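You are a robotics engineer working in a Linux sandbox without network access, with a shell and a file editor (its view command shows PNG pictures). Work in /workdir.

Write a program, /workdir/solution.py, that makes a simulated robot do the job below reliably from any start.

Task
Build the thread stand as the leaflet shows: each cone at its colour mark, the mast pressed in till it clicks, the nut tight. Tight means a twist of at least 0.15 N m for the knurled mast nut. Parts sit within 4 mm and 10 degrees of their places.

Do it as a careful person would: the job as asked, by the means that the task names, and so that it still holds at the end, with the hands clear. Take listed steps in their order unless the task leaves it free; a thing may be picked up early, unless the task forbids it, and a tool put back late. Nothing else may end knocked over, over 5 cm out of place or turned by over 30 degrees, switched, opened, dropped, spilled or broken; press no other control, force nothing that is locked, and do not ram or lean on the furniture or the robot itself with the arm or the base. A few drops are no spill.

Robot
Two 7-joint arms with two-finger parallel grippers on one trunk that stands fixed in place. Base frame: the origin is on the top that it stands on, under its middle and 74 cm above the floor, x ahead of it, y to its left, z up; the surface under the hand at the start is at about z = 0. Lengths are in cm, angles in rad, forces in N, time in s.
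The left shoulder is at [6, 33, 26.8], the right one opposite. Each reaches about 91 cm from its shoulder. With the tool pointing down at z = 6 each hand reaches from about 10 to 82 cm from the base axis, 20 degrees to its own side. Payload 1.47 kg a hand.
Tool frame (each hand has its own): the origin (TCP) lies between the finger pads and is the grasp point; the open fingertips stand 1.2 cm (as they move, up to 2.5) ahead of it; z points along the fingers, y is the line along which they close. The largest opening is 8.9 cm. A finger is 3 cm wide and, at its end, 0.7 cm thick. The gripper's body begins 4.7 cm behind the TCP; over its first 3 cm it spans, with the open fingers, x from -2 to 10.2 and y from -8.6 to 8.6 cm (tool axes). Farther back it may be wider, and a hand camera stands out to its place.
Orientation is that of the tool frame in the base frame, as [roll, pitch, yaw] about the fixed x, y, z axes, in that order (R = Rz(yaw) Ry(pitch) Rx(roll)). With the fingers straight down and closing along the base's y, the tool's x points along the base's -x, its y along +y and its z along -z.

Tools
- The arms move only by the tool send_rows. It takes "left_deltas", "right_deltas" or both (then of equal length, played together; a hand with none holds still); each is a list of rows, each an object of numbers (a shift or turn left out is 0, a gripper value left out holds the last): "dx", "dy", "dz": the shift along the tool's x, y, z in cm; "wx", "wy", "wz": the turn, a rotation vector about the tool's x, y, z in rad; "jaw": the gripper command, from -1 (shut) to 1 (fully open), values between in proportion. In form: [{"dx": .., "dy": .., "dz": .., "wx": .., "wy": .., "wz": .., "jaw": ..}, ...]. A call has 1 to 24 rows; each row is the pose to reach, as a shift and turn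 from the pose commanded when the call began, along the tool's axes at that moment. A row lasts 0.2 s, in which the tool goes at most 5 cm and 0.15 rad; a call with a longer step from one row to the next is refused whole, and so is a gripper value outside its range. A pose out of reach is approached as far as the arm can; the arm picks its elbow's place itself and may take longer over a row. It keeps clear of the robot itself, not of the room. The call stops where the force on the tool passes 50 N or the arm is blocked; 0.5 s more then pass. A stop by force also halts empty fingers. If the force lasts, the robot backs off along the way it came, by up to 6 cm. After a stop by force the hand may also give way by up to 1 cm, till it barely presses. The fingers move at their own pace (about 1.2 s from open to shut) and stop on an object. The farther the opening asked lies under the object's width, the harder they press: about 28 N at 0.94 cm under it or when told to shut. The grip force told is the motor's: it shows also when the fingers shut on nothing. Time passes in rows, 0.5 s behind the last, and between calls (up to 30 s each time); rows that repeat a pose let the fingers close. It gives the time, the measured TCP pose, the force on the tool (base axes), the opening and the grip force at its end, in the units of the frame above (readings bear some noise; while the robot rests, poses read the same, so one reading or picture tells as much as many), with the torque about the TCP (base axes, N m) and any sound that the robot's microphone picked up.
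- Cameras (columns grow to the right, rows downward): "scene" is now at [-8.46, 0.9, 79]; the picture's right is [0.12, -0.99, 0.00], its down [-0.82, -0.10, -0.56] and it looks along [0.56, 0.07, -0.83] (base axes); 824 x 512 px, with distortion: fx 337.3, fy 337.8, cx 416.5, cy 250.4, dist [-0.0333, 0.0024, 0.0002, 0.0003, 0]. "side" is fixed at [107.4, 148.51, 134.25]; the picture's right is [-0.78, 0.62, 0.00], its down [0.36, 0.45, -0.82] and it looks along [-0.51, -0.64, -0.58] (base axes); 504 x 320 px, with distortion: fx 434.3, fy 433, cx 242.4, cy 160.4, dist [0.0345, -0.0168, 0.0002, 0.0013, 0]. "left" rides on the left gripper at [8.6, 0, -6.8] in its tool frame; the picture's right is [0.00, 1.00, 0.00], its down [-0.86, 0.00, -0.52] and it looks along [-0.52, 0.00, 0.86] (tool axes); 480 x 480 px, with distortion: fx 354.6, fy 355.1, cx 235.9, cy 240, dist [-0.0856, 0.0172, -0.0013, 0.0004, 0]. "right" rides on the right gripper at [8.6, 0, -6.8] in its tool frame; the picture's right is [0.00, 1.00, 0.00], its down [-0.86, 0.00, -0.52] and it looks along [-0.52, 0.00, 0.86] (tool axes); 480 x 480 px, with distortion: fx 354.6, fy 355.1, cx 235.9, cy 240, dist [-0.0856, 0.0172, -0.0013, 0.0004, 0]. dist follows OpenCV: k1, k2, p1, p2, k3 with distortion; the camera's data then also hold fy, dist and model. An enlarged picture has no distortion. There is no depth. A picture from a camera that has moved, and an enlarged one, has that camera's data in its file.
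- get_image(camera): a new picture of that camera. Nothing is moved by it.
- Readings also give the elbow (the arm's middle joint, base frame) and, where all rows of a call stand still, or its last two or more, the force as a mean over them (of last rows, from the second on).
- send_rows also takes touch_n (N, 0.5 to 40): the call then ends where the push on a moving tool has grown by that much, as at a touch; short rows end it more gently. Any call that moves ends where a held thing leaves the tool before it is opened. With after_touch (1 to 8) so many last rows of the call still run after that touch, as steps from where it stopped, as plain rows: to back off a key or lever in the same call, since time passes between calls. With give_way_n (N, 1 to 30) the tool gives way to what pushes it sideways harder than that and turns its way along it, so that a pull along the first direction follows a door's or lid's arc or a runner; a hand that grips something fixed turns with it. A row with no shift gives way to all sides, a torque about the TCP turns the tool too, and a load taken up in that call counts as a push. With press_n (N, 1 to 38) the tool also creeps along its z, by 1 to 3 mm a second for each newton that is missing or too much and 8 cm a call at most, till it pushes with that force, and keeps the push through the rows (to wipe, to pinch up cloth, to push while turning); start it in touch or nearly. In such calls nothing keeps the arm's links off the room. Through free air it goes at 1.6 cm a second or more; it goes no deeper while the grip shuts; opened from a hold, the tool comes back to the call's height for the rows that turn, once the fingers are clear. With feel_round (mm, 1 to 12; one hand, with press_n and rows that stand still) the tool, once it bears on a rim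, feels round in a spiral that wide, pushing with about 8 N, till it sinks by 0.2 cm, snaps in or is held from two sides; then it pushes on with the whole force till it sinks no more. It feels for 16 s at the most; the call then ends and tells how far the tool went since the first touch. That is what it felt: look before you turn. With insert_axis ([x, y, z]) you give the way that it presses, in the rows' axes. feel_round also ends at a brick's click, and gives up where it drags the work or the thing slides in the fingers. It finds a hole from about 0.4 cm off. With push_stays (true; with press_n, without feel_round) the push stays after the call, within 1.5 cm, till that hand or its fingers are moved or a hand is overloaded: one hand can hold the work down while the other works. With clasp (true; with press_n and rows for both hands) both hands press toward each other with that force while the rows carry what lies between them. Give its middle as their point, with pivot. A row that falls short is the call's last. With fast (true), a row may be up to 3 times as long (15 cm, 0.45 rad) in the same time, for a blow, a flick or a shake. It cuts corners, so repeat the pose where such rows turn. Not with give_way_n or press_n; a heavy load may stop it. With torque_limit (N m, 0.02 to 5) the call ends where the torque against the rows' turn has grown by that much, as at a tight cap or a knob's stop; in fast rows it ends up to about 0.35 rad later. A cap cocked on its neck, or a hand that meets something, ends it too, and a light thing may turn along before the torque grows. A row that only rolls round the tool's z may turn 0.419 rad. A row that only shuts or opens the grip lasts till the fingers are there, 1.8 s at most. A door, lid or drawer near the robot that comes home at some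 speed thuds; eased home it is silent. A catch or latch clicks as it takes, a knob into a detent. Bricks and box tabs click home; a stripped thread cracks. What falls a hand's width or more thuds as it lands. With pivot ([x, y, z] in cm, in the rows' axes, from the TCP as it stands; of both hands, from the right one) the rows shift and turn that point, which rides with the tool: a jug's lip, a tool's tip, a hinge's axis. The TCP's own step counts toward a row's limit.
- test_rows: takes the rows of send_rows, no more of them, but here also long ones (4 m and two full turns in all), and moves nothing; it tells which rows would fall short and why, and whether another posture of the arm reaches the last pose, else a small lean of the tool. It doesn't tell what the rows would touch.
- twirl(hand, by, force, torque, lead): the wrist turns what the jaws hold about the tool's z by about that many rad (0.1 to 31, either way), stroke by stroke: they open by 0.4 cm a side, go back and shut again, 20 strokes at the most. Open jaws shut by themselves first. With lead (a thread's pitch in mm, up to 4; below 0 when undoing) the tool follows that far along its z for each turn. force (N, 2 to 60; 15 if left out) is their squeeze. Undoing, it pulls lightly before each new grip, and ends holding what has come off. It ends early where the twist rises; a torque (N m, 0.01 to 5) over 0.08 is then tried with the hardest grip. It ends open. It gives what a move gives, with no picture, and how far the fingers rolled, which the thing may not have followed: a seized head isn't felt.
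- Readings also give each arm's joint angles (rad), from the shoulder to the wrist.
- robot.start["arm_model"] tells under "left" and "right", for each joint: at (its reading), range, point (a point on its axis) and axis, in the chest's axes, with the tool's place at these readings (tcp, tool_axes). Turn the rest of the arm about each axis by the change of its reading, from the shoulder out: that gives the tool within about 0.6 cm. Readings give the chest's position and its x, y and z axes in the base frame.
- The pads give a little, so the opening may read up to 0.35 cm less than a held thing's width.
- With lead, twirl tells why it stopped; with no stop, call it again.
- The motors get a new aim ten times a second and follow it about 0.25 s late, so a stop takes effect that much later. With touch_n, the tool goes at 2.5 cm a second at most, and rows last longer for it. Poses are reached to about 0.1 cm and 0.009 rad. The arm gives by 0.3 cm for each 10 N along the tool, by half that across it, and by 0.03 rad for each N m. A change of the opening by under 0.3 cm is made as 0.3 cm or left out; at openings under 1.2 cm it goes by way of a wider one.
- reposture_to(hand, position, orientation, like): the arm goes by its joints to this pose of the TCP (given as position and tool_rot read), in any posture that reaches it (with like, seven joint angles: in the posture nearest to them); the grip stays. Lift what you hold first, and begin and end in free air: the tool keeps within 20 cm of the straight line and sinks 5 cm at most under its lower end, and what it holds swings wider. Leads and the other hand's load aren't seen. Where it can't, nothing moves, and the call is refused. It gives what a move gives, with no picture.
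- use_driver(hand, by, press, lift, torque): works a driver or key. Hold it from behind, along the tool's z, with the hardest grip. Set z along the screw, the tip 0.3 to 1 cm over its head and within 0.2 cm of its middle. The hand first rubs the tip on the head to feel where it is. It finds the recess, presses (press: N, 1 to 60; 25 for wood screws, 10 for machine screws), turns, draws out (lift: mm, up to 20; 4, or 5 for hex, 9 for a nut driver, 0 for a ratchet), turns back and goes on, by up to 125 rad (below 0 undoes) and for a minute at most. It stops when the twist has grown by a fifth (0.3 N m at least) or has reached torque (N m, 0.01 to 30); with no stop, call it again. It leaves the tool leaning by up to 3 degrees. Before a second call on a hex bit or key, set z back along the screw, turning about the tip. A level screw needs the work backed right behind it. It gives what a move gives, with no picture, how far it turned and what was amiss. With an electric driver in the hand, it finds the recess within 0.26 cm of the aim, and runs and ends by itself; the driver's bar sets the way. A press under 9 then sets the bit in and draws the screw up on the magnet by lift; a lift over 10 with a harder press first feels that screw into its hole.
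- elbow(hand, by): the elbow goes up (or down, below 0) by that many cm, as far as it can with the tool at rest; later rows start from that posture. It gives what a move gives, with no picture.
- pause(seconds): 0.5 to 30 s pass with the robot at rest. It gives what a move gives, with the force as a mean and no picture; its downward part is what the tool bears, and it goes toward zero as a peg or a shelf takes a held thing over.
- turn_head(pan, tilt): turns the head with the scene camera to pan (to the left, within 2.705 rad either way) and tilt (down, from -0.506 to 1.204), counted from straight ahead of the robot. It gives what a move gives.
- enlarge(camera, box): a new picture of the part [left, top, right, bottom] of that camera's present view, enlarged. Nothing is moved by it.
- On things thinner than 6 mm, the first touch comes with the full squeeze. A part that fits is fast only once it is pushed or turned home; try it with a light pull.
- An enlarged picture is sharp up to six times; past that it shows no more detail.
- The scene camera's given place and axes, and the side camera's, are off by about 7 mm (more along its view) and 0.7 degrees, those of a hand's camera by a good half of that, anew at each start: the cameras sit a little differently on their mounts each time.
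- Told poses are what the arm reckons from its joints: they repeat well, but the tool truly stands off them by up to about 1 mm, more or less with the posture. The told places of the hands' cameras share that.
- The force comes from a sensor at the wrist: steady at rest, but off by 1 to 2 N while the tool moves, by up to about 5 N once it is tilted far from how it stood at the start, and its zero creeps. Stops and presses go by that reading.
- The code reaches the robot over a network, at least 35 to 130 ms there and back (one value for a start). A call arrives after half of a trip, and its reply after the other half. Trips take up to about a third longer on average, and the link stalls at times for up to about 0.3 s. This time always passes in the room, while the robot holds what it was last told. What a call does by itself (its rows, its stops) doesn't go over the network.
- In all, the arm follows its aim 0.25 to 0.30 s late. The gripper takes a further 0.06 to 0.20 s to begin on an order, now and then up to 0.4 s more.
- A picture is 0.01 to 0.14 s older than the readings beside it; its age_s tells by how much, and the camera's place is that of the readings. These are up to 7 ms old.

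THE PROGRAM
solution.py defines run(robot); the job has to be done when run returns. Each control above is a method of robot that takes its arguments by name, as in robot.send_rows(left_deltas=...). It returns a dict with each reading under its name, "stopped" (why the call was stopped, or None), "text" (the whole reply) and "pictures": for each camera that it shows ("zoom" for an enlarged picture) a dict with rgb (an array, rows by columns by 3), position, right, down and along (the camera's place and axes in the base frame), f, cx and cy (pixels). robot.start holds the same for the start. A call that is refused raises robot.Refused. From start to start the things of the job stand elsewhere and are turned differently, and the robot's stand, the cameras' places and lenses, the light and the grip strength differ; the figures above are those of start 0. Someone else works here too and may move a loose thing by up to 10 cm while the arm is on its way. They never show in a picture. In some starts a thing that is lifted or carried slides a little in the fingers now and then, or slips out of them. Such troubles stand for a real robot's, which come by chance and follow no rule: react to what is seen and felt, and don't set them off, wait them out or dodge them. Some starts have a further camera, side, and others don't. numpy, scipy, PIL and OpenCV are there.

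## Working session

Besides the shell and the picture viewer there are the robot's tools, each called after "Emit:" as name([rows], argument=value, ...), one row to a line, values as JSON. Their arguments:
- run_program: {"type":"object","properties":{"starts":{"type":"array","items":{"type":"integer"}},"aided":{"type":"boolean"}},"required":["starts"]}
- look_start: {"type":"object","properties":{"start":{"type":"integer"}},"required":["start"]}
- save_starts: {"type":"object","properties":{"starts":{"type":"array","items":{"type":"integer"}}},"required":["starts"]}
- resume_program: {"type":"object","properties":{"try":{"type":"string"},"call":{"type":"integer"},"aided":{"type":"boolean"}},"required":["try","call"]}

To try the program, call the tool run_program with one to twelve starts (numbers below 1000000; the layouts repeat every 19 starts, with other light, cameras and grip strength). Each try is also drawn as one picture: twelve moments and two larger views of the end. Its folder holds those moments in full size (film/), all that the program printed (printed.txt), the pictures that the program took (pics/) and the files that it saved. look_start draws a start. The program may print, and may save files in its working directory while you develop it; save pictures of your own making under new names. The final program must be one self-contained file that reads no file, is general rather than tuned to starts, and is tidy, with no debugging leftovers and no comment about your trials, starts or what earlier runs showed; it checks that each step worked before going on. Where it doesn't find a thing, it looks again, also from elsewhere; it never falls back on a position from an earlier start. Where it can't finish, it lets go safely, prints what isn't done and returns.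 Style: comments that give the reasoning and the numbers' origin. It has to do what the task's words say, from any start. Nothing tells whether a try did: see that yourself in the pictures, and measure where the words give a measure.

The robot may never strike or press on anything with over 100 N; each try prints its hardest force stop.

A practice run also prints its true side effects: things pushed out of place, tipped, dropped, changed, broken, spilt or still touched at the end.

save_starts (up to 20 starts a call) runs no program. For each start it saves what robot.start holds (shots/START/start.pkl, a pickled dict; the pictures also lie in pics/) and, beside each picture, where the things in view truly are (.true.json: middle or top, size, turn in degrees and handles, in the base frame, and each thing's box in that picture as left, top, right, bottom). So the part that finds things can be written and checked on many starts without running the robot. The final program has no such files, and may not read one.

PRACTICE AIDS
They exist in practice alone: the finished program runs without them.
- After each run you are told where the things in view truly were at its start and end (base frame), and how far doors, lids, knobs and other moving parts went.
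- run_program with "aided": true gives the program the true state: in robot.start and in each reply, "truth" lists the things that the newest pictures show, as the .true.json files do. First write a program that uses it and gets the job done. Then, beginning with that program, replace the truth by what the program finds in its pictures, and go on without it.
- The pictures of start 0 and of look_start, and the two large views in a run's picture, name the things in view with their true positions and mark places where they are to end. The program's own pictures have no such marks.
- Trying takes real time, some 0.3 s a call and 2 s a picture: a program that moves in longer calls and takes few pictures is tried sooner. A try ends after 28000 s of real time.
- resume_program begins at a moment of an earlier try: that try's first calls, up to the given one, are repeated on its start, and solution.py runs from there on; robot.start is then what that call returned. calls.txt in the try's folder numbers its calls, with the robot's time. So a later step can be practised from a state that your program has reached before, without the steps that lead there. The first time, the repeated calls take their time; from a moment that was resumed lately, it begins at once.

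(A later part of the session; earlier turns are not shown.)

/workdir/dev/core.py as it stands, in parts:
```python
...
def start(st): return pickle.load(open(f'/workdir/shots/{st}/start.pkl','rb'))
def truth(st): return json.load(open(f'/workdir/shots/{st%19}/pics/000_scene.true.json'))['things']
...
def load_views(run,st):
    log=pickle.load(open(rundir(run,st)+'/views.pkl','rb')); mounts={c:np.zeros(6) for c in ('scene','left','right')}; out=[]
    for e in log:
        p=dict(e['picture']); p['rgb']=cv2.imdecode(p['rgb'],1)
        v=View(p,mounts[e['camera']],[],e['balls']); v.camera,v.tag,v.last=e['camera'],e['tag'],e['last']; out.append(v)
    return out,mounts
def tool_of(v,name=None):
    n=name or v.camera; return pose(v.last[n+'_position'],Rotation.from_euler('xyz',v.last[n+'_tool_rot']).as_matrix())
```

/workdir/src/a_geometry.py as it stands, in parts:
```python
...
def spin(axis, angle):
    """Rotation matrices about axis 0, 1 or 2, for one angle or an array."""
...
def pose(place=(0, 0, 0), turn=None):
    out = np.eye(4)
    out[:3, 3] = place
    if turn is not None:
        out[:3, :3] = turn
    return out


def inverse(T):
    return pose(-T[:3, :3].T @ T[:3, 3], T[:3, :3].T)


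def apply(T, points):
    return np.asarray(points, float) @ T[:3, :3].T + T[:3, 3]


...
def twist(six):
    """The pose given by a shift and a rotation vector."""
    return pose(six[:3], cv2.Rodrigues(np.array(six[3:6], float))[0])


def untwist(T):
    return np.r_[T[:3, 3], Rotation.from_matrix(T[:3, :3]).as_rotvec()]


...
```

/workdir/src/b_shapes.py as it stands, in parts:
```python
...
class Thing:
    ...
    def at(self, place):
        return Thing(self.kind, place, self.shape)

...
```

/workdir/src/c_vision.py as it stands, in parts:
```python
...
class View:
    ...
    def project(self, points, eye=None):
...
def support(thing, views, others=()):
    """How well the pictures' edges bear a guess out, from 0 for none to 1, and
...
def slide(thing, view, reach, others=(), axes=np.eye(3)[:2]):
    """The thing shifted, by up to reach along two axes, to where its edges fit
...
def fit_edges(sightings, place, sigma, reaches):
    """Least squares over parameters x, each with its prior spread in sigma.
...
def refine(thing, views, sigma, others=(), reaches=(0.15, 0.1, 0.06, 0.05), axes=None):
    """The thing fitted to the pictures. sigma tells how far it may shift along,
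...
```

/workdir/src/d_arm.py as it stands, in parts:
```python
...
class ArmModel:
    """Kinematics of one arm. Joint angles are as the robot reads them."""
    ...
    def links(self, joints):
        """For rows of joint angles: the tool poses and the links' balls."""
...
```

View /workdir/tmp/m.jpg

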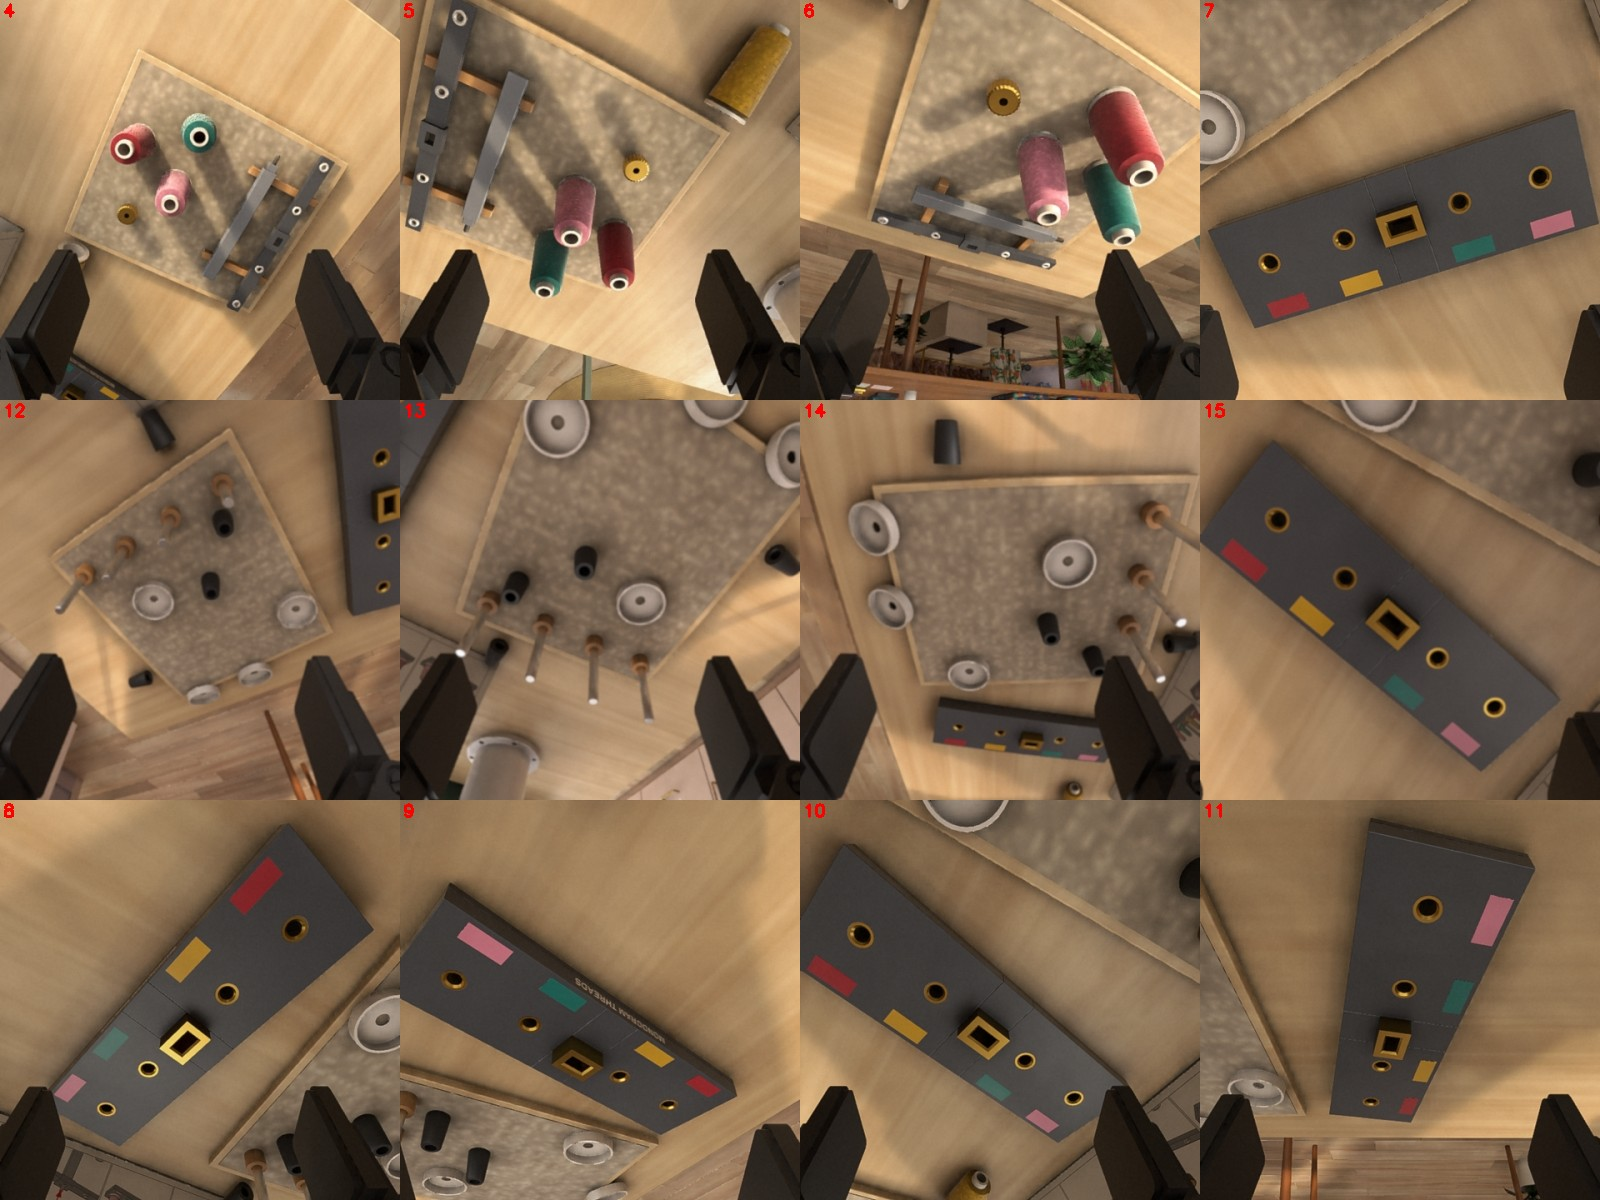

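```bash
cd /workdir && python3 - <<'E'
exec(open('/workdir/dev/core.py').read())
np.set_printoptions(precision=3)
nom=pose((8.65,0,-6.73),spin(1,-np.arcsin(.5164))@spin(2,np.pi/2))
for st in (0,9):
  V,M=load_views(7,st); s=start(st)
  for v in V:
    if v.camera!='scene':
        m=ArmModel(s,v.camera); fk=m.links(np.array(v.last[v.camera+'_joint angles']))[0][0]; T=tool_of(v); C=v.told@inverse(nom)
        rv=lambda A,B: Rotation.from_matrix(A[:3,:3]@B[:3,:3].T).as_rotvec()*10
        print(st,v.camera[0],T[:3,3].round(0),'cam-tool',C[:3,3]-T[:3,3],'cam-fk',C[:3,3]-fk[:3,3],'tool-fk',T[:3,3]-fk[:3,3],'rot c-t',rv(C,T),'c-fk',rv(C,fk))
E
```

```text
0 l [47. 48. 29.] cam-tool [-0.058  0.054  0.042] cam-fk [-0.023  0.012  0.07 ] tool-fk [ 0.035 -0.041  0.028] rot c-t [-0.003 -0.006 -0.013] c-fk [-0.012 -0.009 -0.004]
0 l [46. 37. 22.] cam-tool [-0.061  0.038  0.054] cam-fk [-0.026  0.024  0.035] tool-fk [ 0.035 -0.015 -0.02 ] rot c-t [ 0.004  0.016 -0.006] c-fk [0.004 0.014 0.003]
0 l [45. 40. 22.] cam-tool [-0.056  0.057  0.061] cam-fk [-0.032  0.006  0.066] tool-fk [ 0.024 -0.05   0.005] rot c-t [-0.002 -0.007 -0.009] c-fk [ 0.005 -0.004 -0.031]
0 l [38. 13. 25.] cam-tool [-0.046  0.037  0.076] cam-fk [-0.006  0.013  0.056] tool-fk [ 0.04  -0.024 -0.021] rot c-t [ 0.007 -0.011 -0.017] c-fk [ 0.004 -0.002 -0.017]
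0 l [51. 11. 16.] cam-tool [-0.071  0.039  0.074] cam-fk [-0.08   0.005 -0.011] tool-fk [-0.01  -0.034 -0.085] rot c-t [ 0.005  0.018 -0.011] c-fk [ 0.014  0.023 -0.015]
0 l [47. 22. 25.] cam-tool [-0.067  0.047  0.045] cam-fk [-0.085  0.026  0.038] tool-fk [-0.019 -0.021 -0.006] rot c-t [ 0.001  0.008 -0.002] c-fk [-0.004  0.007 -0.01 ]
0 l [47.  8. 16.] cam-tool [-0.053  0.043  0.068] cam-fk [-0.034  0.061  0.037] tool-fk [ 0.019  0.018 -0.031] rot c-t [ 0.004  0.014 -0.019] c-fk [ 0.011  0.01  -0.013]
0 l [57. 18. 17.] cam-tool [-0.043  0.076  0.051] cam-fk [-0.014  0.052  0.06 ] tool-fk [ 0.029 -0.024  0.01 ] rot c-t [-0.009  0.008 -0.008] c-fk [-0.007  0.011 -0.008]
0 r [ 43. -17.  29.] cam-tool [ 0.03  -0.021  0.013] cam-fk [0.05  0.031 0.08 ] tool-fk [0.019 0.052 0.067] rot c-t [ 0.001  0.001 -0.02 ] c-fk [ 0.004 -0.012 -0.005]
0 r [ 49. -23.  22.] cam-tool [0.012 0.032 0.036] cam-fk [ 0.027 -0.027  0.013] tool-fk [ 0.015 -0.06  -0.023] rot c-t [-0.001  0.016 -0.008] c-fk [ 0.001  0.026 -0.013]
0 r [ 45. -31.  19.] cam-tool [ 0.019 -0.034 -0.012] cam-fk [ 0.01  -0.102 -0.085] tool-fk [-0.009 -0.068 -0.073] rot c-t [0.002 0.009 0.004] c-fk [ 0.003  0.015 -0.029]
0 r [50. 11. 27.] cam-tool [ 0.028 -0.004  0.009] cam-fk [ 0.066 -0.04   0.018] tool-fk [ 0.038 -0.036  0.009] rot c-t [ 0.006  0.012 -0.009] c-fk [-0.001  0.013 -0.021]
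0 r [45. 17. 17.] cam-tool [ 0.024 -0.035  0.01 ] cam-fk [ 0.09  -0.07   0.049] tool-fk [ 0.066 -0.035  0.039] rot c-t [-0.011  0.003 -0.008] c-fk [ 0.008 -0.002 -0.028]
0 r [33.  5. 21.] cam-tool [-0.019  0.007  0.006] cam-fk [ 0.048 -0.021  0.012] tool-fk [ 0.067 -0.027  0.006] rot c-t [-0.005  0.001 -0.015] c-fk [ 0.009  0.    -0.028]
0 r [51. 15. 16.] cam-tool [0.002 0.029 0.022] cam-fk [-0.021  0.082  0.057] tool-fk [-0.023  0.053  0.035] rot c-t [ 0.003  0.02  -0.009] c-fk [ 0.013  0.017 -0.005]
0 r [47.  1. 17.] cam-tool [ 0.022 -0.007  0.017] cam-fk [ 0.048 -0.056  0.049] tool-fk [ 0.026 -0.05   0.032] rot c-t [-0.003  0.012 -0.016] c-fk [ 0.016  0.017 -0.028]
9 l [45. 38. 29.] cam-tool [ 0.053 -0.103  0.068] cam-fk [ 0.078 -0.121  0.079] tool-fk [ 0.025 -0.018  0.012] rot c-t [ 0.01  -0.011  0.009] c-fk [ 0.002 -0.028  0.012]
9 l [46. 27. 22.] cam-tool [ 0.027 -0.079  0.033] cam-fk [ 0.045 -0.077  0.072] tool-fk [0.018 0.002 0.039] rot c-t [ 0.024 -0.014  0.018] c-fk [ 0.019 -0.016  0.01 ]
9 l [40. 27. 19.] cam-tool [ 0.041 -0.113  0.088] cam-fk [ 0.024 -0.11   0.068] tool-fk [-0.017  0.003 -0.021] rot c-t [ 0.023 -0.021 -0.003] c-fk [ 0.02  -0.016  0.004]
9 l [45. -9. 27.] cam-tool [ 0.059 -0.124  0.06 ] cam-fk [-0.012 -0.149  0.098] tool-fk [-0.071 -0.025  0.038] rot c-t [ 0.012 -0.018 -0.007] c-fk [ 0.005 -0.013 -0.011]
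9 l [50. -3. 16.] cam-tool [ 0.04  -0.099  0.038] cam-fk [ 0.075 -0.071  0.063] tool-fk [0.035 0.028 0.025] rot c-t [ 0.003 -0.005  0.005] c-fk [ 0.012 -0.014  0.002]
9 l [38.  8. 21.] cam-tool [-0.014 -0.079  0.05 ] cam-fk [-0.003 -0.065  0.054] tool-fk [0.011 0.014 0.004] rot c-t [-0.004 -0.017  0.001] c-fk [-0.004 -0.009  0.023]
9 l [49. -9. 16.] cam-tool [ 0.038 -0.107  0.052] cam-fk [ 0.097 -0.066  0.093] tool-fk [0.059 0.041 0.041] rot c-t [ 0.016 -0.017 -0.003] c-fk [ 0.014 -0.03   0.015]
9 l [35. -6. 17.] cam-tool [ 0.008 -0.081  0.061] cam-fk [ 0.1   -0.047  0.091] tool-fk [0.092 0.035 0.03 ] rot c-t [ 0.008 -0.022  0.006] c-fk [ 0.012 -0.034  0.026]
9 r [ 37. -25.  27.] cam-tool [-0.002  0.024  0.008] cam-fk [-0.005  0.045  0.031] tool-fk [-0.003  0.02   0.024] rot c-t [ 0.02  -0.021  0.003] c-fk [ 0.008 -0.019  0.012]
9 r [ 49. -26.  22.] cam-tool [ 0.009  0.014 -0.004] cam-fk [-0.018 -0.025 -0.033] tool-fk [-0.027 -0.039 -0.029] rot c-t [-0.004 -0.004  0.016] c-fk [ 0.     0.007 -0.   ]
9 r [ 52. -38.  22.] cam-tool [0.008 0.049 0.014] cam-fk [0.014 0.005 0.038] tool-fk [ 0.006 -0.044  0.024] rot c-t [ 0.024 -0.022  0.009] c-fk [ 0.017 -0.017  0.002]
9 r [48. -9. 27.] cam-tool [-0.028  0.04   0.015] cam-fk [-0.067  0.032 -0.035] tool-fk [-0.04  -0.007 -0.05 ] rot c-t [ 0.016 -0.002  0.006] c-fk [0.008 0.004 0.008]
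9 r [46. -1. 16.] cam-tool [ 0.01   0.007 -0.003] cam-fk [-0.011  0.029  0.001] tool-fk [-0.022  0.022  0.004] rot c-t [ 0.001 -0.012  0.008] c-fk [-0.001 -0.02   0.02 ]
9 r [37. -6. 25.] cam-tool [-0.004  0.03   0.049] cam-fk [-0.001  0.053  0.045] tool-fk [ 0.004  0.023 -0.004] rot c-t [ 0.015 -0.018  0.007] c-fk [ 0.019 -0.018  0.014]
9 r [51. -6. 16.] cam-tool [ 0.032  0.03  -0.024] cam-fk [ 0.034  0.003 -0.038] tool-fk [ 0.001 -0.026 -0.014] rot c-t [ 0.017 -0.009 -0.006] c-fk [ 0.004 -0.004 -0.003]
9 r [ 41. -16.  17.] cam-tool [-0.011  0.001  0.005] cam-fk [0.025 0.032 0.078] tool-fk [0.036 0.031 0.073] rot c-t [ 0.01  -0.016  0.003] c-fk [ 0.025 -0.035  0.004]
```

```bash
cd /workdir && cat > dev/t_cal.py <<'E'
exec(open('/workdir/dev/core.py').read())
np.set_printoptions(precision=3)
def calibrate(base,views,mount,sig=None):
    for v in views: pass
    seen=[slide(base,v,1.2) for v in views]
    seen=[refine(t,[v],[.5,.5,.5,.02,.02,.02],reaches=(.3,.15,.1)) for t,v in zip(seen,views)]
    # start from points
    from scipy.optimize import least_squares
    pts=base.shape.hull
    sigma=np.array([.4,.4,.4,.008,.008,.008,1,1,.1,.002,.002,.05])
    frame=pose(base.middle); own=inverse(frame)@base.pose
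    pix=[v.project(apply(t.pose,pts)) for t,v in zip(seen,views)]
    def f(x): return np.r_[np.concatenate([(v.project(apply(frame@twist(x[6:])@own,pts),v.told@twist(x[:6]))-p).ravel()/2 for v,p in zip(views,pix)]),x/sigma]
    x0=least_squares(f,np.zeros(12),x_scale=sigma).x
    b0=frame@twist(x0[6:])@own
    mount[:]=x0[:6]
    x=fit_edges([(v,base,()) for v in views],lambda x,k:(views[k].told@twist(x0[:6]+x[:6]),frame@twist(x0[6:]+x[6:])@own),sigma,(.2,.12,.08,.08))
    mount[:]=x0[:6]+x[:6]
    return base.at(frame@twist(x0[6:]+x[6:])@own)
if __name__=='__main__':
  for run,st in [map(int,a.split(':')) for a in sys.argv[1:]]:
   for fix in (0,1):
    V,M=load_views(run,st); b=truth(st)[0]
    base=Thing('base',pose((*b['centre'][:2],0),spin(2,np.radians(b['yaw']))))
    for cam in ('left','right'):
        vs=[v for v in V if v.camera==cam and v.tag=='cal']
        if fix:
            nom=pose((8.65,0,-6.73),spin(1,-np.arcsin(.5164))@spin(2,np.pi/2))
            for v in vs: v.told[:3,3]=tool_of(v)[:3,3]+v.told[:3,:3]@nom[:3,:3].T@nom[:3,3]
        t=calibrate(base,vs,M[cam])
        print(st,fix,cam,M[cam],untwist(t.pose), 'sup',round(support(t,vs)[0],2))
        print('    ',*[(refine(t,[v],[.3,.3,0,0,0,.02]).pose[:2,3]-t.pose[:2,3]) for v in vs], '| z',np.array([(refine(t,[v],[.3,.3,.3,0,0,.02]).pose[2,3]-t.pose[2,3]) for v in vs]))
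E
python3 dev/t_cal.py 7:0 7:9
```

```text
0 0 left [-0.393 -0.279  0.188  0.     0.008 -0.007] [47.149 12.807  0.11  -0.004  0.001 -0.152] sup 0.94
     [-0.002 -0.002] [-0.005  0.004] [0.    0.004] [-0.002  0.002] [ 0.01  -0.007] | z [ 0.01   0.04  -0.011 -0.005 -0.019]
0 0 right [-0.19  -0.167  0.116 -0.006 -0.009  0.011] [47.315 12.765 -0.08  -0.003  0.001 -0.169] sup 0.93
     [0.025 0.008] [-0.027 -0.006] [-0.002  0.09 ] [-0.005 -0.034] [ 0.016 -0.024] | z [ 0.028 -0.042  0.019 -0.029  0.004]
0 1 left [-0.311 -0.255  0.113 -0.     0.005 -0.003] [47.2   12.751  0.132 -0.004  0.001 -0.157] sup 0.94
     [-0.01  -0.002] [0.023 0.006] [-0.001 -0.001] [-0.01   0.006] [ 0.02  -0.019] | z [ 0.008  0.032  0.01  -0.011 -0.009]
0 1 right [-0.285 -0.1    0.075 -0.004 -0.007  0.01 ] [47.306 12.77  -0.068 -0.003  0.001 -0.167] sup 0.93
     [0.019 0.009] [-0.071  0.006] [0.006 0.062] [-0.003 -0.04 ] [ 0.024 -0.037] | z [ 0.034 -0.02  -0.001 -0.019  0.008]
9 0 left [ 0.09   0.092 -0.614  0.     0.006 -0.004] [46.603 -5.587  0.003 -0.004 -0.007  2.942] sup 0.92
     [-0.002 -0.002] [ 0.001 -0.003] [-0.01   0.013] [-0.007  0.004] [ 0.052 -0.014] | z [ 0.032 -0.066 -0.044  0.003  0.045]
9 0 right [ 0.51   0.152 -0.047  0.001 -0.004 -0.004] [46.477 -5.541  0.097 -0.001 -0.006  2.935] sup 0.93
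     [ 0.027 -0.003] [-0.025 -0.007] [0.012 0.002] [ 0.03  -0.009] [-0.028  0.007] | z [-0.039 -0.005  0.025  0.011  0.01 ]
9 1 left [ 0.233  0.101 -0.629  0.001  0.001  0.002] [46.569 -5.503 -0.052 -0.005 -0.008  2.934] sup 0.92
     [-0.006 -0.   ] [0.01 0.  ] [-0.     0.009] [-0.015  0.006] [ 0.058 -0.022] | z [ 0.044 -0.039 -0.043  0.009  0.02 ]
9 1 right [ 0.438  0.169 -0.121  0.    -0.002 -0.005] [46.464 -5.56   0.183 -0.001 -0.005  2.937] sup 0.93
     [ 0.04  -0.007] [-0.03   0.001] [0.017 0.003] [-0.001 -0.009] [-0.018 -0.001] | z [-0.027  0.009 -0.006  0.037  0.004]
```

Emit:
run_program(starts=[1,2,3,4,5,6,7,8,10], aided=true)

```text
start 1: the program ran to its end; ended at 88 s after 59 calls; force stops 0; side effects: none; picture: runs/008_start1/film.png
truly, at the start (base frame, cm): thread stand base middle [52.7, 1.9, 1.8], turned 154.0 degrees; spool pin middle [36.8, -37.4, 5.7], turned 92.0 degrees; white cone saucer middle [58.3, -38.5, 1.8], turned 156.0 degrees; black cone holder middle [34.5, -12.1, 1.1], turned 10.0 degrees; red thread cone middle [35.5, 38.9, 5.3], turned -127.0 degrees; spool pin middle [36.5, -31.0, 5.7], turned 92.0 degrees; white cone saucer middle [56.8, -29.7, 1.8], turned -50.0 degrees; black cone holder middle [63.8, -13.1, 1.1], turned -82.0 degrees; yellow thread cone middle [39.7, 23.8, 5.3], turned 36.0 degrees; spool pin middle [36.2, -24.6, 5.7], turned 92.0 degrees; white cone saucer middle [43.9, -40.4, 1.7], turned -71.0 degrees; black cone holder middle [41.5, -25.0, 2.9], turned -172.0 degrees; teal thread cone middle [43.5, 46.2, 5.3], turned 105.0 degrees; spool pin middle [36.0, -18.2, 5.7], turned 92.0 degrees; white cone saucer middle [45.2, -16.7, 1.8], turned -3.0 degrees; black cone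 holder middle [33.6, -35.1, 2.9], turned 11.0 degrees
truly, at the end (base frame, cm): thread stand base middle [52.7, 1.9, 1.8], turned 154.0 degrees; spool pin middle [36.8, -37.4, 5.7], turned 92.0 degrees; white cone saucer middle [58.3, -38.5, 1.8], turned 156.0 degrees; black cone holder middle [34.5, -12.1, 1.1], turned 10.0 degrees; red thread cone middle [35.5, 38.9, 5.3], turned -127.0 degrees; spool pin middle [36.5, -31.0, 5.7], turned 92.0 degrees; white cone saucer middle [56.8, -29.7, 1.8], turned -50.0 degrees; black cone holder middle [63.8, -13.1, 1.1], turned -82.0 degrees; yellow thread cone middle [39.7, 23.8, 5.3], turned 36.0 degrees; spool pin middle [36.2, -24.6, 5.7], turned 92.0 degrees; white cone saucer middle [43.9, -40.4, 1.7], turned -71.0 degrees; black cone holder middle [41.5, -25.0, 2.9], turned -172.0 degrees; teal thread cone middle [43.5, 46.2, 5.3], turned 105.0 degrees; spool pin middle [36.0, -18.2, 5.7], turned 92.0 degrees; white cone saucer middle [45.2, -16.7, 1.8], turned -3.0 degrees; black cone holder middle [33.6, -35.1, 2.9], turned 11.0 degrees

start 2: the program ran to its end; ended at 85 s after 58 calls; force stops 0; side effects: none; picture: runs/008_start2/film.png
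truly, at the start (base frame, cm): thread stand base middle [53.8, -0.8, 1.8], turned 3.0 degrees; spool pin middle [38.6, -47.4, 5.7], turned 92.0 degrees; white cone saucer middle [62.8, -48.3, 1.8], turned 69.0 degrees; black cone holder middle [55.6, -30.8, 2.9], turned -122.0 degrees; red thread cone middle [39.2, 27.8, 5.3], turned 99.0 degrees; spool pin middle [38.5, -41.0, 5.7], turned 92.0 degrees; white cone saucer middle [51.2, -49.8, 1.8], turned -3.0 degrees; black cone holder middle [54.4, -26.1, 2.9], turned -16.0 degrees; yellow thread cone middle [40.4, 6.9, 2.6], turned -176.0 degrees; spool pin middle [38.3, -34.6, 5.7], turned 92.0 degrees; white cone saucer middle [63.0, -26.4, 1.8], turned -135.0 degrees; black cone holder middle [30.7, -49.4, 1.1], turned 90.0 degrees; teal thread cone middle [45.2, 35.4, 5.3], turned 99.0 degrees; spool pin middle [38.1, -28.2, 5.7], turned 92.0 degrees; white cone saucer middle [44.7, -34.3, 1.8], turned -140.0 degrees; black cone holder middle [31.3, -29.5, 1.1], turned -85.0 degrees
truly, at the end (base frame, cm): thread stand base middle [53.8, -0.8, 1.8], turned 3.0 degrees; spool pin middle [38.6, -47.4, 5.7], turned 92.0 degrees; white cone saucer middle [62.8, -48.3, 1.8], turned 69.0 degrees; black cone holder middle [55.6, -30.8, 2.9], turned -122.0 degrees; red thread cone middle [39.2, 27.8, 5.3], turned 99.0 degrees; spool pin middle [38.5, -41.0, 5.7], turned 92.0 degrees; white cone saucer middle [51.2, -49.8, 1.8], turned -3.0 degrees; black cone holder middle [54.4, -26.1, 2.9], turned -16.0 degrees; yellow thread cone middle [40.4, 6.9, 2.6], turned -176.0 degrees; spool pin middle [38.3, -34.6, 5.7], turned 92.0 degrees; white cone saucer middle [63.0, -26.4, 1.8], turned -135.0 degrees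; black cone holder middle [30.7, -49.4, 1.1], turned 90.0 degrees; teal thread cone middle [45.2, 35.4, 5.3], turned 99.0 degrees; spool pin middle [38.1, -28.2, 5.7], turned 92.0 degrees; white cone saucer middle [44.7, -34.3, 1.8], turned -140.0 degrees; black cone holder middle [31.3, -29.5, 1.1], turned -85.0 degrees

start 3: the program ran to its end; ended at 98 s after 59 calls; force stops 0; side effects: none; picture: runs/008_start3/film.png
truly, at the start (base frame, cm): thread stand base middle [50.1, 2.6, 1.8], turned -81.0 degrees; spool pin middle [36.4, -39.7, 5.7], turned 95.0 degrees; white cone saucer middle [57.1, -40.2, 1.8], turned 175.0 degrees; black cone holder middle [41.7, -27.2, 2.9], turned -140.0 degrees; red thread cone middle [35.0, 40.1, 5.3], turned 60.0 degrees; spool pin middle [35.9, -33.3, 5.7], turned 95.0 degrees; white cone saucer middle [56.9, -30.7, 1.8], turned 167.0 degrees; black cone holder middle [47.1, -34.6, 2.9], turned 23.0 degrees; yellow thread cone middle [37.3, 31.5, 5.3], turned -61.0 degrees; spool pin middle [35.4, -26.9, 5.7], turned 95.0 degrees; white cone saucer middle [56.4, -19.9, 1.8], turned 95.0 degrees; black cone holder middle [49.8, -26.8, 2.9], turned 163.0 degrees; teal thread cone middle [48.4, 44.2, 5.3], turned -11.0 degrees; spool pin middle [34.9, -20.5, 5.7], turned 95.0 degrees; white cone saucer middle [47.9, -20.6, 1.8], turned 95.0 degrees; black cone holder middle [46.2, -39.6, 2.9], turned -32.0 degrees
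truly, at the end (base frame, cm): thread stand base middle [50.1, 2.6, 1.8], turned -81.0 degrees; spool pin middle [36.4, -39.7, 5.7], turned 95.0 degrees; white cone saucer middle [57.1, -40.2, 1.8], turned 175.0 degrees; black cone holder middle [41.7, -27.2, 2.9], turned -140.0 degrees; red thread cone middle [35.0, 40.1, 5.3], turned 60.0 degrees; spool pin middle [35.9, -33.3, 5.7], turned 95.0 degrees; white cone saucer middle [56.9, -30.7, 1.8], turned 167.0 degrees; black cone holder middle [47.1, -34.6, 2.9], turned 23.0 degrees; yellow thread cone middle [37.3, 31.5, 5.3], turned -61.0 degrees; spool pin middle [35.4, -26.9, 5.7], turned 95.0 degrees; white cone saucer middle [56.4, -19.9, 1.8], turned 95.0 degrees; black cone holder middle [49.8, -26.8, 2.9], turned 163.0 degrees; teal thread cone middle [48.4, 44.2, 5.3], turned -11.0 degrees; spool pin middle [34.9, -20.5, 5.7], turned 95.0 degrees; white cone saucer middle [47.9, -20.6, 1.8], turned 95.0 degrees; black cone holder middle [46.2, -39.6, 2.9], turned -32.0 degrees

start 4: the program ran to its end; ended at 90 s after 58 calls; force stops 0; side effects: none; picture: runs/008_start4/film.png
truly, at the start (base frame, cm): thread stand base middle [48.2, -13.2, 1.8], turned -180.0 degrees; spool pin middle [37.8, -49.3, 5.7], turned 92.0 degrees; white cone saucer middle [63.8, -51.4, 1.6], turned 9.0 degrees; black cone holder middle [43.5, -46.4, 2.9], turned 3.0 degrees; red thread cone middle [41.0, 29.4, 5.3], turned 7.0 degrees; spool pin middle [37.5, -42.9, 5.7], turned 92.0 degrees; white cone saucer middle [57.4, -41.9, 1.8], turned 17.0 degrees; black cone holder middle [30.3, -38.7, 1.1], turned -82.0 degrees; yellow thread cone middle [39.3, 18.2, 5.3], turned -180.0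 degrees; spool pin middle [37.3, -36.5, 5.7], turned 92.0 degrees; white cone saucer middle [62.8, -31.4, 1.7], turned -61.0 degrees; black cone holder middle [30.7, -48.4, 1.1], turned -110.0 degrees; teal thread cone middle [44.5, 35.6, 5.3], turned 93.0 degrees; spool pin middle [37.0, -30.1, 5.7], turned 92.0 degrees; white cone saucer middle [50.3, -33.7, 1.8], turned -29.0 degrees; black cone holder middle [43.7, -29.5, 2.9], turned 173.0 degrees
truly, at the end (base frame, cm): thread stand base middle [48.2, -13.2, 1.8], turned -180.0 degrees; spool pin middle [37.8, -49.3, 5.7], turned 92.0 degrees; white cone saucer middle [63.8, -51.4, 1.6], turned 9.0 degrees; black cone holder middle [43.5, -46.4, 2.9], turned 3.0 degrees; red thread cone middle [41.0, 29.4, 5.3], turned 7.0 degrees; spool pin middle [37.5, -42.9, 5.7], turned 92.0 degrees; white cone saucer middle [57.4, -41.9, 1.8], turned 17.0 degrees; black cone holder middle [30.3, -38.7, 1.1], turned -82.0 degrees; yellow thread cone middle [39.3, 18.2, 5.3], turned -180.0 degrees; spool pin middle [37.3, -36.5, 5.7], turned 92.0 degrees; white cone saucer middle [62.8, -31.4, 1.7], turned -61.0 degrees; black cone holder middle [30.7, -48.4, 1.1], turned -110.0 degrees; teal thread cone middle [44.5, 35.6, 5.3], turned 93.0 degrees; spool pin middle [37.0, -30.1, 5.7], turned 92.0 degrees; white cone saucer middle [50.3, -33.7, 1.8], turned -29.0 degrees; black cone holder middle [43.7, -29.5, 2.9], turned 173.0 degrees

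start 5: the program ran to its end; ended at 94 s after 59 calls; force stops 0; side effects: none; picture: runs/008_start5/film.png
truly, at the start (base frame, cm): thread stand base middle [46.9, 2.3, 1.8], turned -20.0 degrees; spool pin middle [37.7, -37.6, 5.7], turned 85.0 degrees; white cone saucer middle [61.1, -38.4, 1.8], turned -58.0 degrees; black cone holder middle [31.8, -26.8, 1.1], turned -118.0 degrees; red thread cone middle [38.0, 37.3, 5.3], turned 90.0 degrees; spool pin middle [38.3, -31.3, 5.7], turned 85.0 degrees; white cone saucer middle [62.0, -29.2, 1.8], turned -77.0 degrees; black cone holder middle [55.1, -19.1, 2.9], turned -136.0 degrees; yellow thread cone middle [38.6, 15.4, 1.8], turned -20.0 degrees; spool pin middle [38.8, -24.9, 5.7], turned 85.0 degrees; white cone saucer middle [44.1, -33.7, 1.8], turned 148.0 degrees; black cone holder middle [46.8, -40.4, 2.9], turned -108.0 degrees; teal thread cone middle [45.0, 43.9, 5.3], turned 90.0 degrees; spool pin middle [39.4, -18.5, 5.7], turned 85.0 degrees; white cone saucer middle [47.6, -20.5, 1.8], turned 127.0 degrees; black cone holder middle [51.7, -31.4, 2.9], turned -55.0 degrees
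truly, at the end (base frame, cm): thread stand base middle [46.9, 2.3, 1.8], turned -20.0 degrees; spool pin middle [37.7, -37.6, 5.7], turned 85.0 degrees; white cone saucer middle [61.1, -38.4, 1.8], turned -58.0 degrees; black cone holder middle [31.8, -26.8, 1.1], turned -118.0 degrees; red thread cone middle [38.0, 37.3, 5.3], turned 90.0 degrees; spool pin middle [38.3, -31.3, 5.7], turned 85.0 degrees; white cone saucer middle [62.0, -29.2, 1.8], turned -77.0 degrees; black cone holder middle [55.1, -19.1, 2.9], turned -136.0 degrees; yellow thread cone middle [38.6, 15.4, 1.8], turned -20.0 degrees; spool pin middle [38.8, -24.9, 5.7], turned 85.0 degrees; white cone saucer middle [44.1, -33.7, 1.8], turned 148.0 degrees; black cone holder middle [46.8, -40.4, 2.9], turned -108.0 degrees; teal thread cone middle [45.0, 43.9, 5.3], turned 90.0 degrees; spool pin middle [39.4, -18.5, 5.7], turned 85.0 degrees; white cone saucer middle [47.6, -20.5, 1.8], turned 127.0 degrees; black cone holder middle [51.7, -31.4, 2.9], turned -55.0 degrees

start 6: the program ran to its end; ended at 92 s after 59 calls; force stops 0; side effects: none; picture: runs/008_start6/film.png
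truly, at the start (base frame, cm): thread stand base middle [52.1, -4.7, 1.8], turned 33.0 degrees; spool pin middle [39.9, -47.6, 5.7], turned 91.0 degrees; white cone saucer middle [61.3, -48.8, 1.8], turned 163.0 degrees; black cone holder middle [45.1, -26.1, 2.9], turned 120.0 degrees; red thread cone middle [34.0, 27.0, 5.3], turned -169.0 degrees; spool pin middle [39.7, -41.2, 5.7], turned 91.0 degrees; white cone saucer middle [51.2, -37.9, 1.8], turned 174.0 degrees; black cone holder middle [35.8, -28.0, 2.9], turned 98.0 degrees; yellow thread cone middle [37.4, 19.5, 5.3], turned 87.0 degrees; spool pin middle [39.5, -34.8, 5.7], turned 91.0 degrees; white cone saucer middle [64.3, -29.9, 1.8], turned 14.0 degrees; black cone holder middle [48.9, -53.9, 1.1], turned -179.0 degrees; teal thread cone middle [43.0, 35.7, 5.3], turned 93.0 degrees; spool pin middle [39.4, -28.4, 5.7], turned 91.0 degrees; white cone saucer middle [55.3, -28.1, 1.8], turned 140.0 degrees; black cone holder middle [31.9, -43.5, 1.1], turned -77.0 degrees
truly, at the end (base frame, cm): thread stand base middle [52.1, -4.7, 1.8], turned 33.0 degrees; spool pin middle [39.9, -47.6, 5.7], turned 91.0 degrees; white cone saucer middle [61.3, -48.8, 1.8], turned 163.0 degrees; black cone holder middle [45.1, -26.1, 2.9], turned 120.0 degrees; red thread cone middle [34.0, 27.0, 5.3], turned -169.0 degrees; spool pin middle [39.7, -41.2, 5.7], turned 91.0 degrees; white cone saucer middle [51.2, -37.9, 1.8], turned 174.0 degrees; black cone holder middle [35.8, -28.0, 2.9], turned 98.0 degrees; yellow thread cone middle [37.4, 19.5, 5.3], turned 87.0 degrees; spool pin middle [39.5, -34.8, 5.7], turned 91.0 degrees; white cone saucer middle [64.3, -29.9, 1.8], turned 14.0 degrees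; black cone holder middle [48.9, -53.9, 1.1], turned -179.0 degrees; teal thread cone middle [43.0, 35.7, 5.3], turned 93.0 degrees; spool pin middle [39.4, -28.4, 5.7], turned 91.0 degrees; white cone saucer middle [55.3, -28.1, 1.8], turned 140.0 degrees; black cone holder middle [31.9, -43.5, 1.1], turned -77.0 degrees

start 7: the program ran to its end; ended at 89 s after 58 calls; force stops 0; side effects: none; picture: runs/008_start7/film.png
truly, at the start (base frame, cm): thread stand base middle [46.5, 14.5, 1.8], turned 43.0 degrees; spool pin middle [37.2, -29.1, 5.7], turned 90.0 degrees; white cone saucer middle [63.7, -19.8, 1.5], turned 144.0 degrees; black cone holder middle [31.1, -28.4, 1.1], turned -65.0 degrees; red thread cone middle [35.4, 48.9, 5.3], turned 98.0 degrees; spool pin middle [37.2, -22.7, 5.7], turned 90.0 degrees; white cone saucer middle [51.9, -17.9, 1.8], turned 106.0 degrees; black cone holder middle [44.6, -15.1, 2.9], turned 76.0 degrees; yellow thread cone middle [37.2, 38.7, 5.3], turned -136.0 degrees; spool pin middle [37.1, -16.3, 5.7], turned 90.0 degrees; white cone saucer middle [60.7, -7.4, 1.8], turned 58.0 degrees; black cone holder middle [31.0, -17.0, 1.1], turned -86.0 degrees; teal thread cone middle [41.5, 56.4, 5.3], turned 98.0 degrees; spool pin middle [37.1, -9.9, 5.7], turned 90.0 degrees; white cone saucer middle [47.4, -8.1, 1.8], turned -33.0 degrees; black cone holder middle [43.7, -20.9, 2.9], turned -46.0 degrees
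truly, at the end (base frame, cm): thread stand base middle [46.5, 14.5, 1.8], turned 43.0 degrees; spool pin middle [37.2, -29.1, 5.7], turned 90.0 degrees; white cone saucer middle [63.7, -19.8, 1.5], turned 144.0 degrees; black cone holder middle [31.1, -28.4, 1.1], turned -65.0 degrees; red thread cone middle [35.4, 48.9, 5.3], turned 98.0 degrees; spool pin middle [37.2, -22.7, 5.7], turned 90.0 degrees; white cone saucer middle [51.9, -17.9, 1.8], turned 106.0 degrees; black cone holder middle [44.6, -15.1, 2.9], turned 76.0 degrees; yellow thread cone middle [37.2, 38.7, 5.3], turned -136.0 degrees; spool pin middle [37.1, -16.3, 5.7], turned 90.0 degrees; white cone saucer middle [60.7, -7.4, 1.8], turned 58.0 degrees; black cone holder middle [31.0, -17.0, 1.1], turned -86.0 degrees; teal thread cone middle [41.5, 56.4, 5.3], turned 98.0 degrees; spool pin middle [37.1, -9.9, 5.7], turned 90.0 degrees; white cone saucer middle [47.4, -8.1, 1.8], turned -33.0 degrees; black cone holder middle [43.7, -20.9, 2.9], turned -46.0 degrees

start 8: the program ran to its end; ended at 87 s after 57 calls; force stops 0; side effects: none; picture: runs/008_start8/film.png
truly, at the start (base frame, cm): thread stand base middle [45.4, 0.1, 1.8], turned -5.0 degrees; spool pin middle [39.0, -46.8, 5.7], turned 93.0 degrees; white cone saucer middle [53.8, -37.2, 1.8], turned -20.0 degrees; black cone holder middle [29.4, -23.9, 1.1], turned -135.0 degrees; red thread cone middle [37.7, 25.5, 5.3], turned -68.0 degrees; spool pin middle [38.6, -40.4, 5.7], turned 93.0 degrees; white cone saucer middle [43.1, -27.1, 1.8], turned 101.0 degrees; black cone holder middle [47.5, -47.5, 2.9], turned 99.0 degrees; yellow thread cone middle [33.6, 12.5, 5.3], turned 158.0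 degrees; spool pin middle [38.3, -34.0, 5.7], turned 93.0 degrees; white cone saucer middle [64.1, -24.1, 1.6], turned -140.0 degrees; black cone holder middle [31.8, -46.8, 1.1], turned 109.0 degrees; teal thread cone middle [48.8, 32.8, 5.3], turned -84.0 degrees; spool pin middle [37.9, -27.6, 5.7], turned 93.0 degrees; white cone saucer middle [50.9, -27.9, 1.8], turned 93.0 degrees; black cone holder middle [32.1, -38.5, 1.1], turned -94.0 degrees
truly, at the end (base frame, cm): thread stand base middle [45.4, 0.1, 1.8], turned -5.0 degrees; spool pin middle [39.0, -46.8, 5.7], turned 93.0 degrees; white cone saucer middle [53.8, -37.2, 1.8], turned -20.0 degrees; black cone holder middle [29.4, -23.9, 1.1], turned -135.0 degrees; red thread cone middle [37.7, 25.5, 5.3], turned -68.0 degrees; spool pin middle [38.6, -40.4, 5.7], turned 93.0 degrees; white cone saucer middle [43.1, -27.1, 1.8], turned 101.0 degrees; black cone holder middle [47.5, -47.5, 2.9], turned 99.0 degrees; yellow thread cone middle [33.6, 12.5, 5.3], turned 158.0 degrees; spool pin middle [38.3, -34.0, 5.7], turned 93.0 degrees; white cone saucer middle [64.1, -24.1, 1.6], turned -140.0 degrees; black cone holder middle [31.8, -46.8, 1.1], turned 109.0 degrees; teal thread cone middle [48.8, 32.8, 5.3], turned -84.0 degrees; spool pin middle [37.9, -27.6, 5.7], turned 93.0 degrees; white cone saucer middle [50.9, -27.9, 1.8], turned 93.0 degrees; black cone holder middle [32.1, -38.5, 1.1], turned -94.0 degrees

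start 10: the program ran to its end; ended at 98 s after 58 calls; force stops 0; side effects: none; picture: runs/008_start10/film.png
truly, at the start (base frame, cm): thread stand base middle [51.5, 13.6, 1.8], turned -170.0 degrees; spool pin middle [36.8, -27.1, 5.7], turned 94.0 degrees; white cone saucer middle [63.0, -25.2, 1.6], turned -138.0 degrees; black cone holder middle [54.3, -17.0, 2.9], turned -161.0 degrees; red thread cone middle [36.3, 51.8, 5.3], turned 150.0 degrees; spool pin middle [36.4, -20.8, 5.7], turned 94.0 degrees; white cone saucer middle [61.1, -17.1, 1.8], turned 163.0 degrees; black cone holder middle [53.9, -24.5, 2.9], turned 33.0 degrees; yellow thread cone middle [37.3, 37.9, 5.3], turned 80.0 degrees; spool pin middle [36.0, -14.4, 5.7], turned 94.0 degrees; white cone saucer middle [60.3, -9.0, 1.8], turned -101.0 degrees; black cone holder middle [40.0, -5.5, 2.9], turned -24.0 degrees; teal thread cone middle [47.4, 54.6, 5.3], turned -170.0 degrees; spool pin middle [35.5, -8.0, 5.7], turned 94.0 degrees; white cone saucer middle [48.6, -8.2, 1.8], turned 94.0 degrees; black cone holder middle [45.3, -28.1, 2.9], turned 41.0 degrees
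truly, at the end (base frame, cm): thread stand base middle [51.5, 13.6, 1.8], turned -170.0 degrees; spool pin middle [36.8, -27.1, 5.7], turned 94.0 degrees; white cone saucer middle [63.0, -25.2, 1.6], turned -138.0 degrees; black cone holder middle [54.3, -17.0, 2.9], turned -161.0 degrees; red thread cone middle [36.3, 51.8, 5.3], turned 150.0 degrees; spool pin middle [36.4, -20.8, 5.7], turned 94.0 degrees; white cone saucer middle [61.1, -17.1, 1.8], turned 163.0 degrees; black cone holder middle [53.9, -24.5, 2.9], turned 33.0 degrees; yellow thread cone middle [37.3, 37.9, 5.3], turned 80.0 degrees; spool pin middle [36.0, -14.4, 5.7], turned 94.0 degrees; white cone saucer middle [60.3, -9.0, 1.8], turned -101.0 degrees; black cone holder middle [40.0, -5.5, 2.9], turned -24.0 degrees; teal thread cone middle [47.4, 54.6, 5.3], turned -170.0 degrees; spool pin middle [35.5, -8.0, 5.7], turned 94.0 degrees; white cone saucer middle [48.6, -8.2, 1.8], turned 94.0 degrees; black cone holder middle [45.3, -28.1, 2.9], turned 41.0 degrees
```

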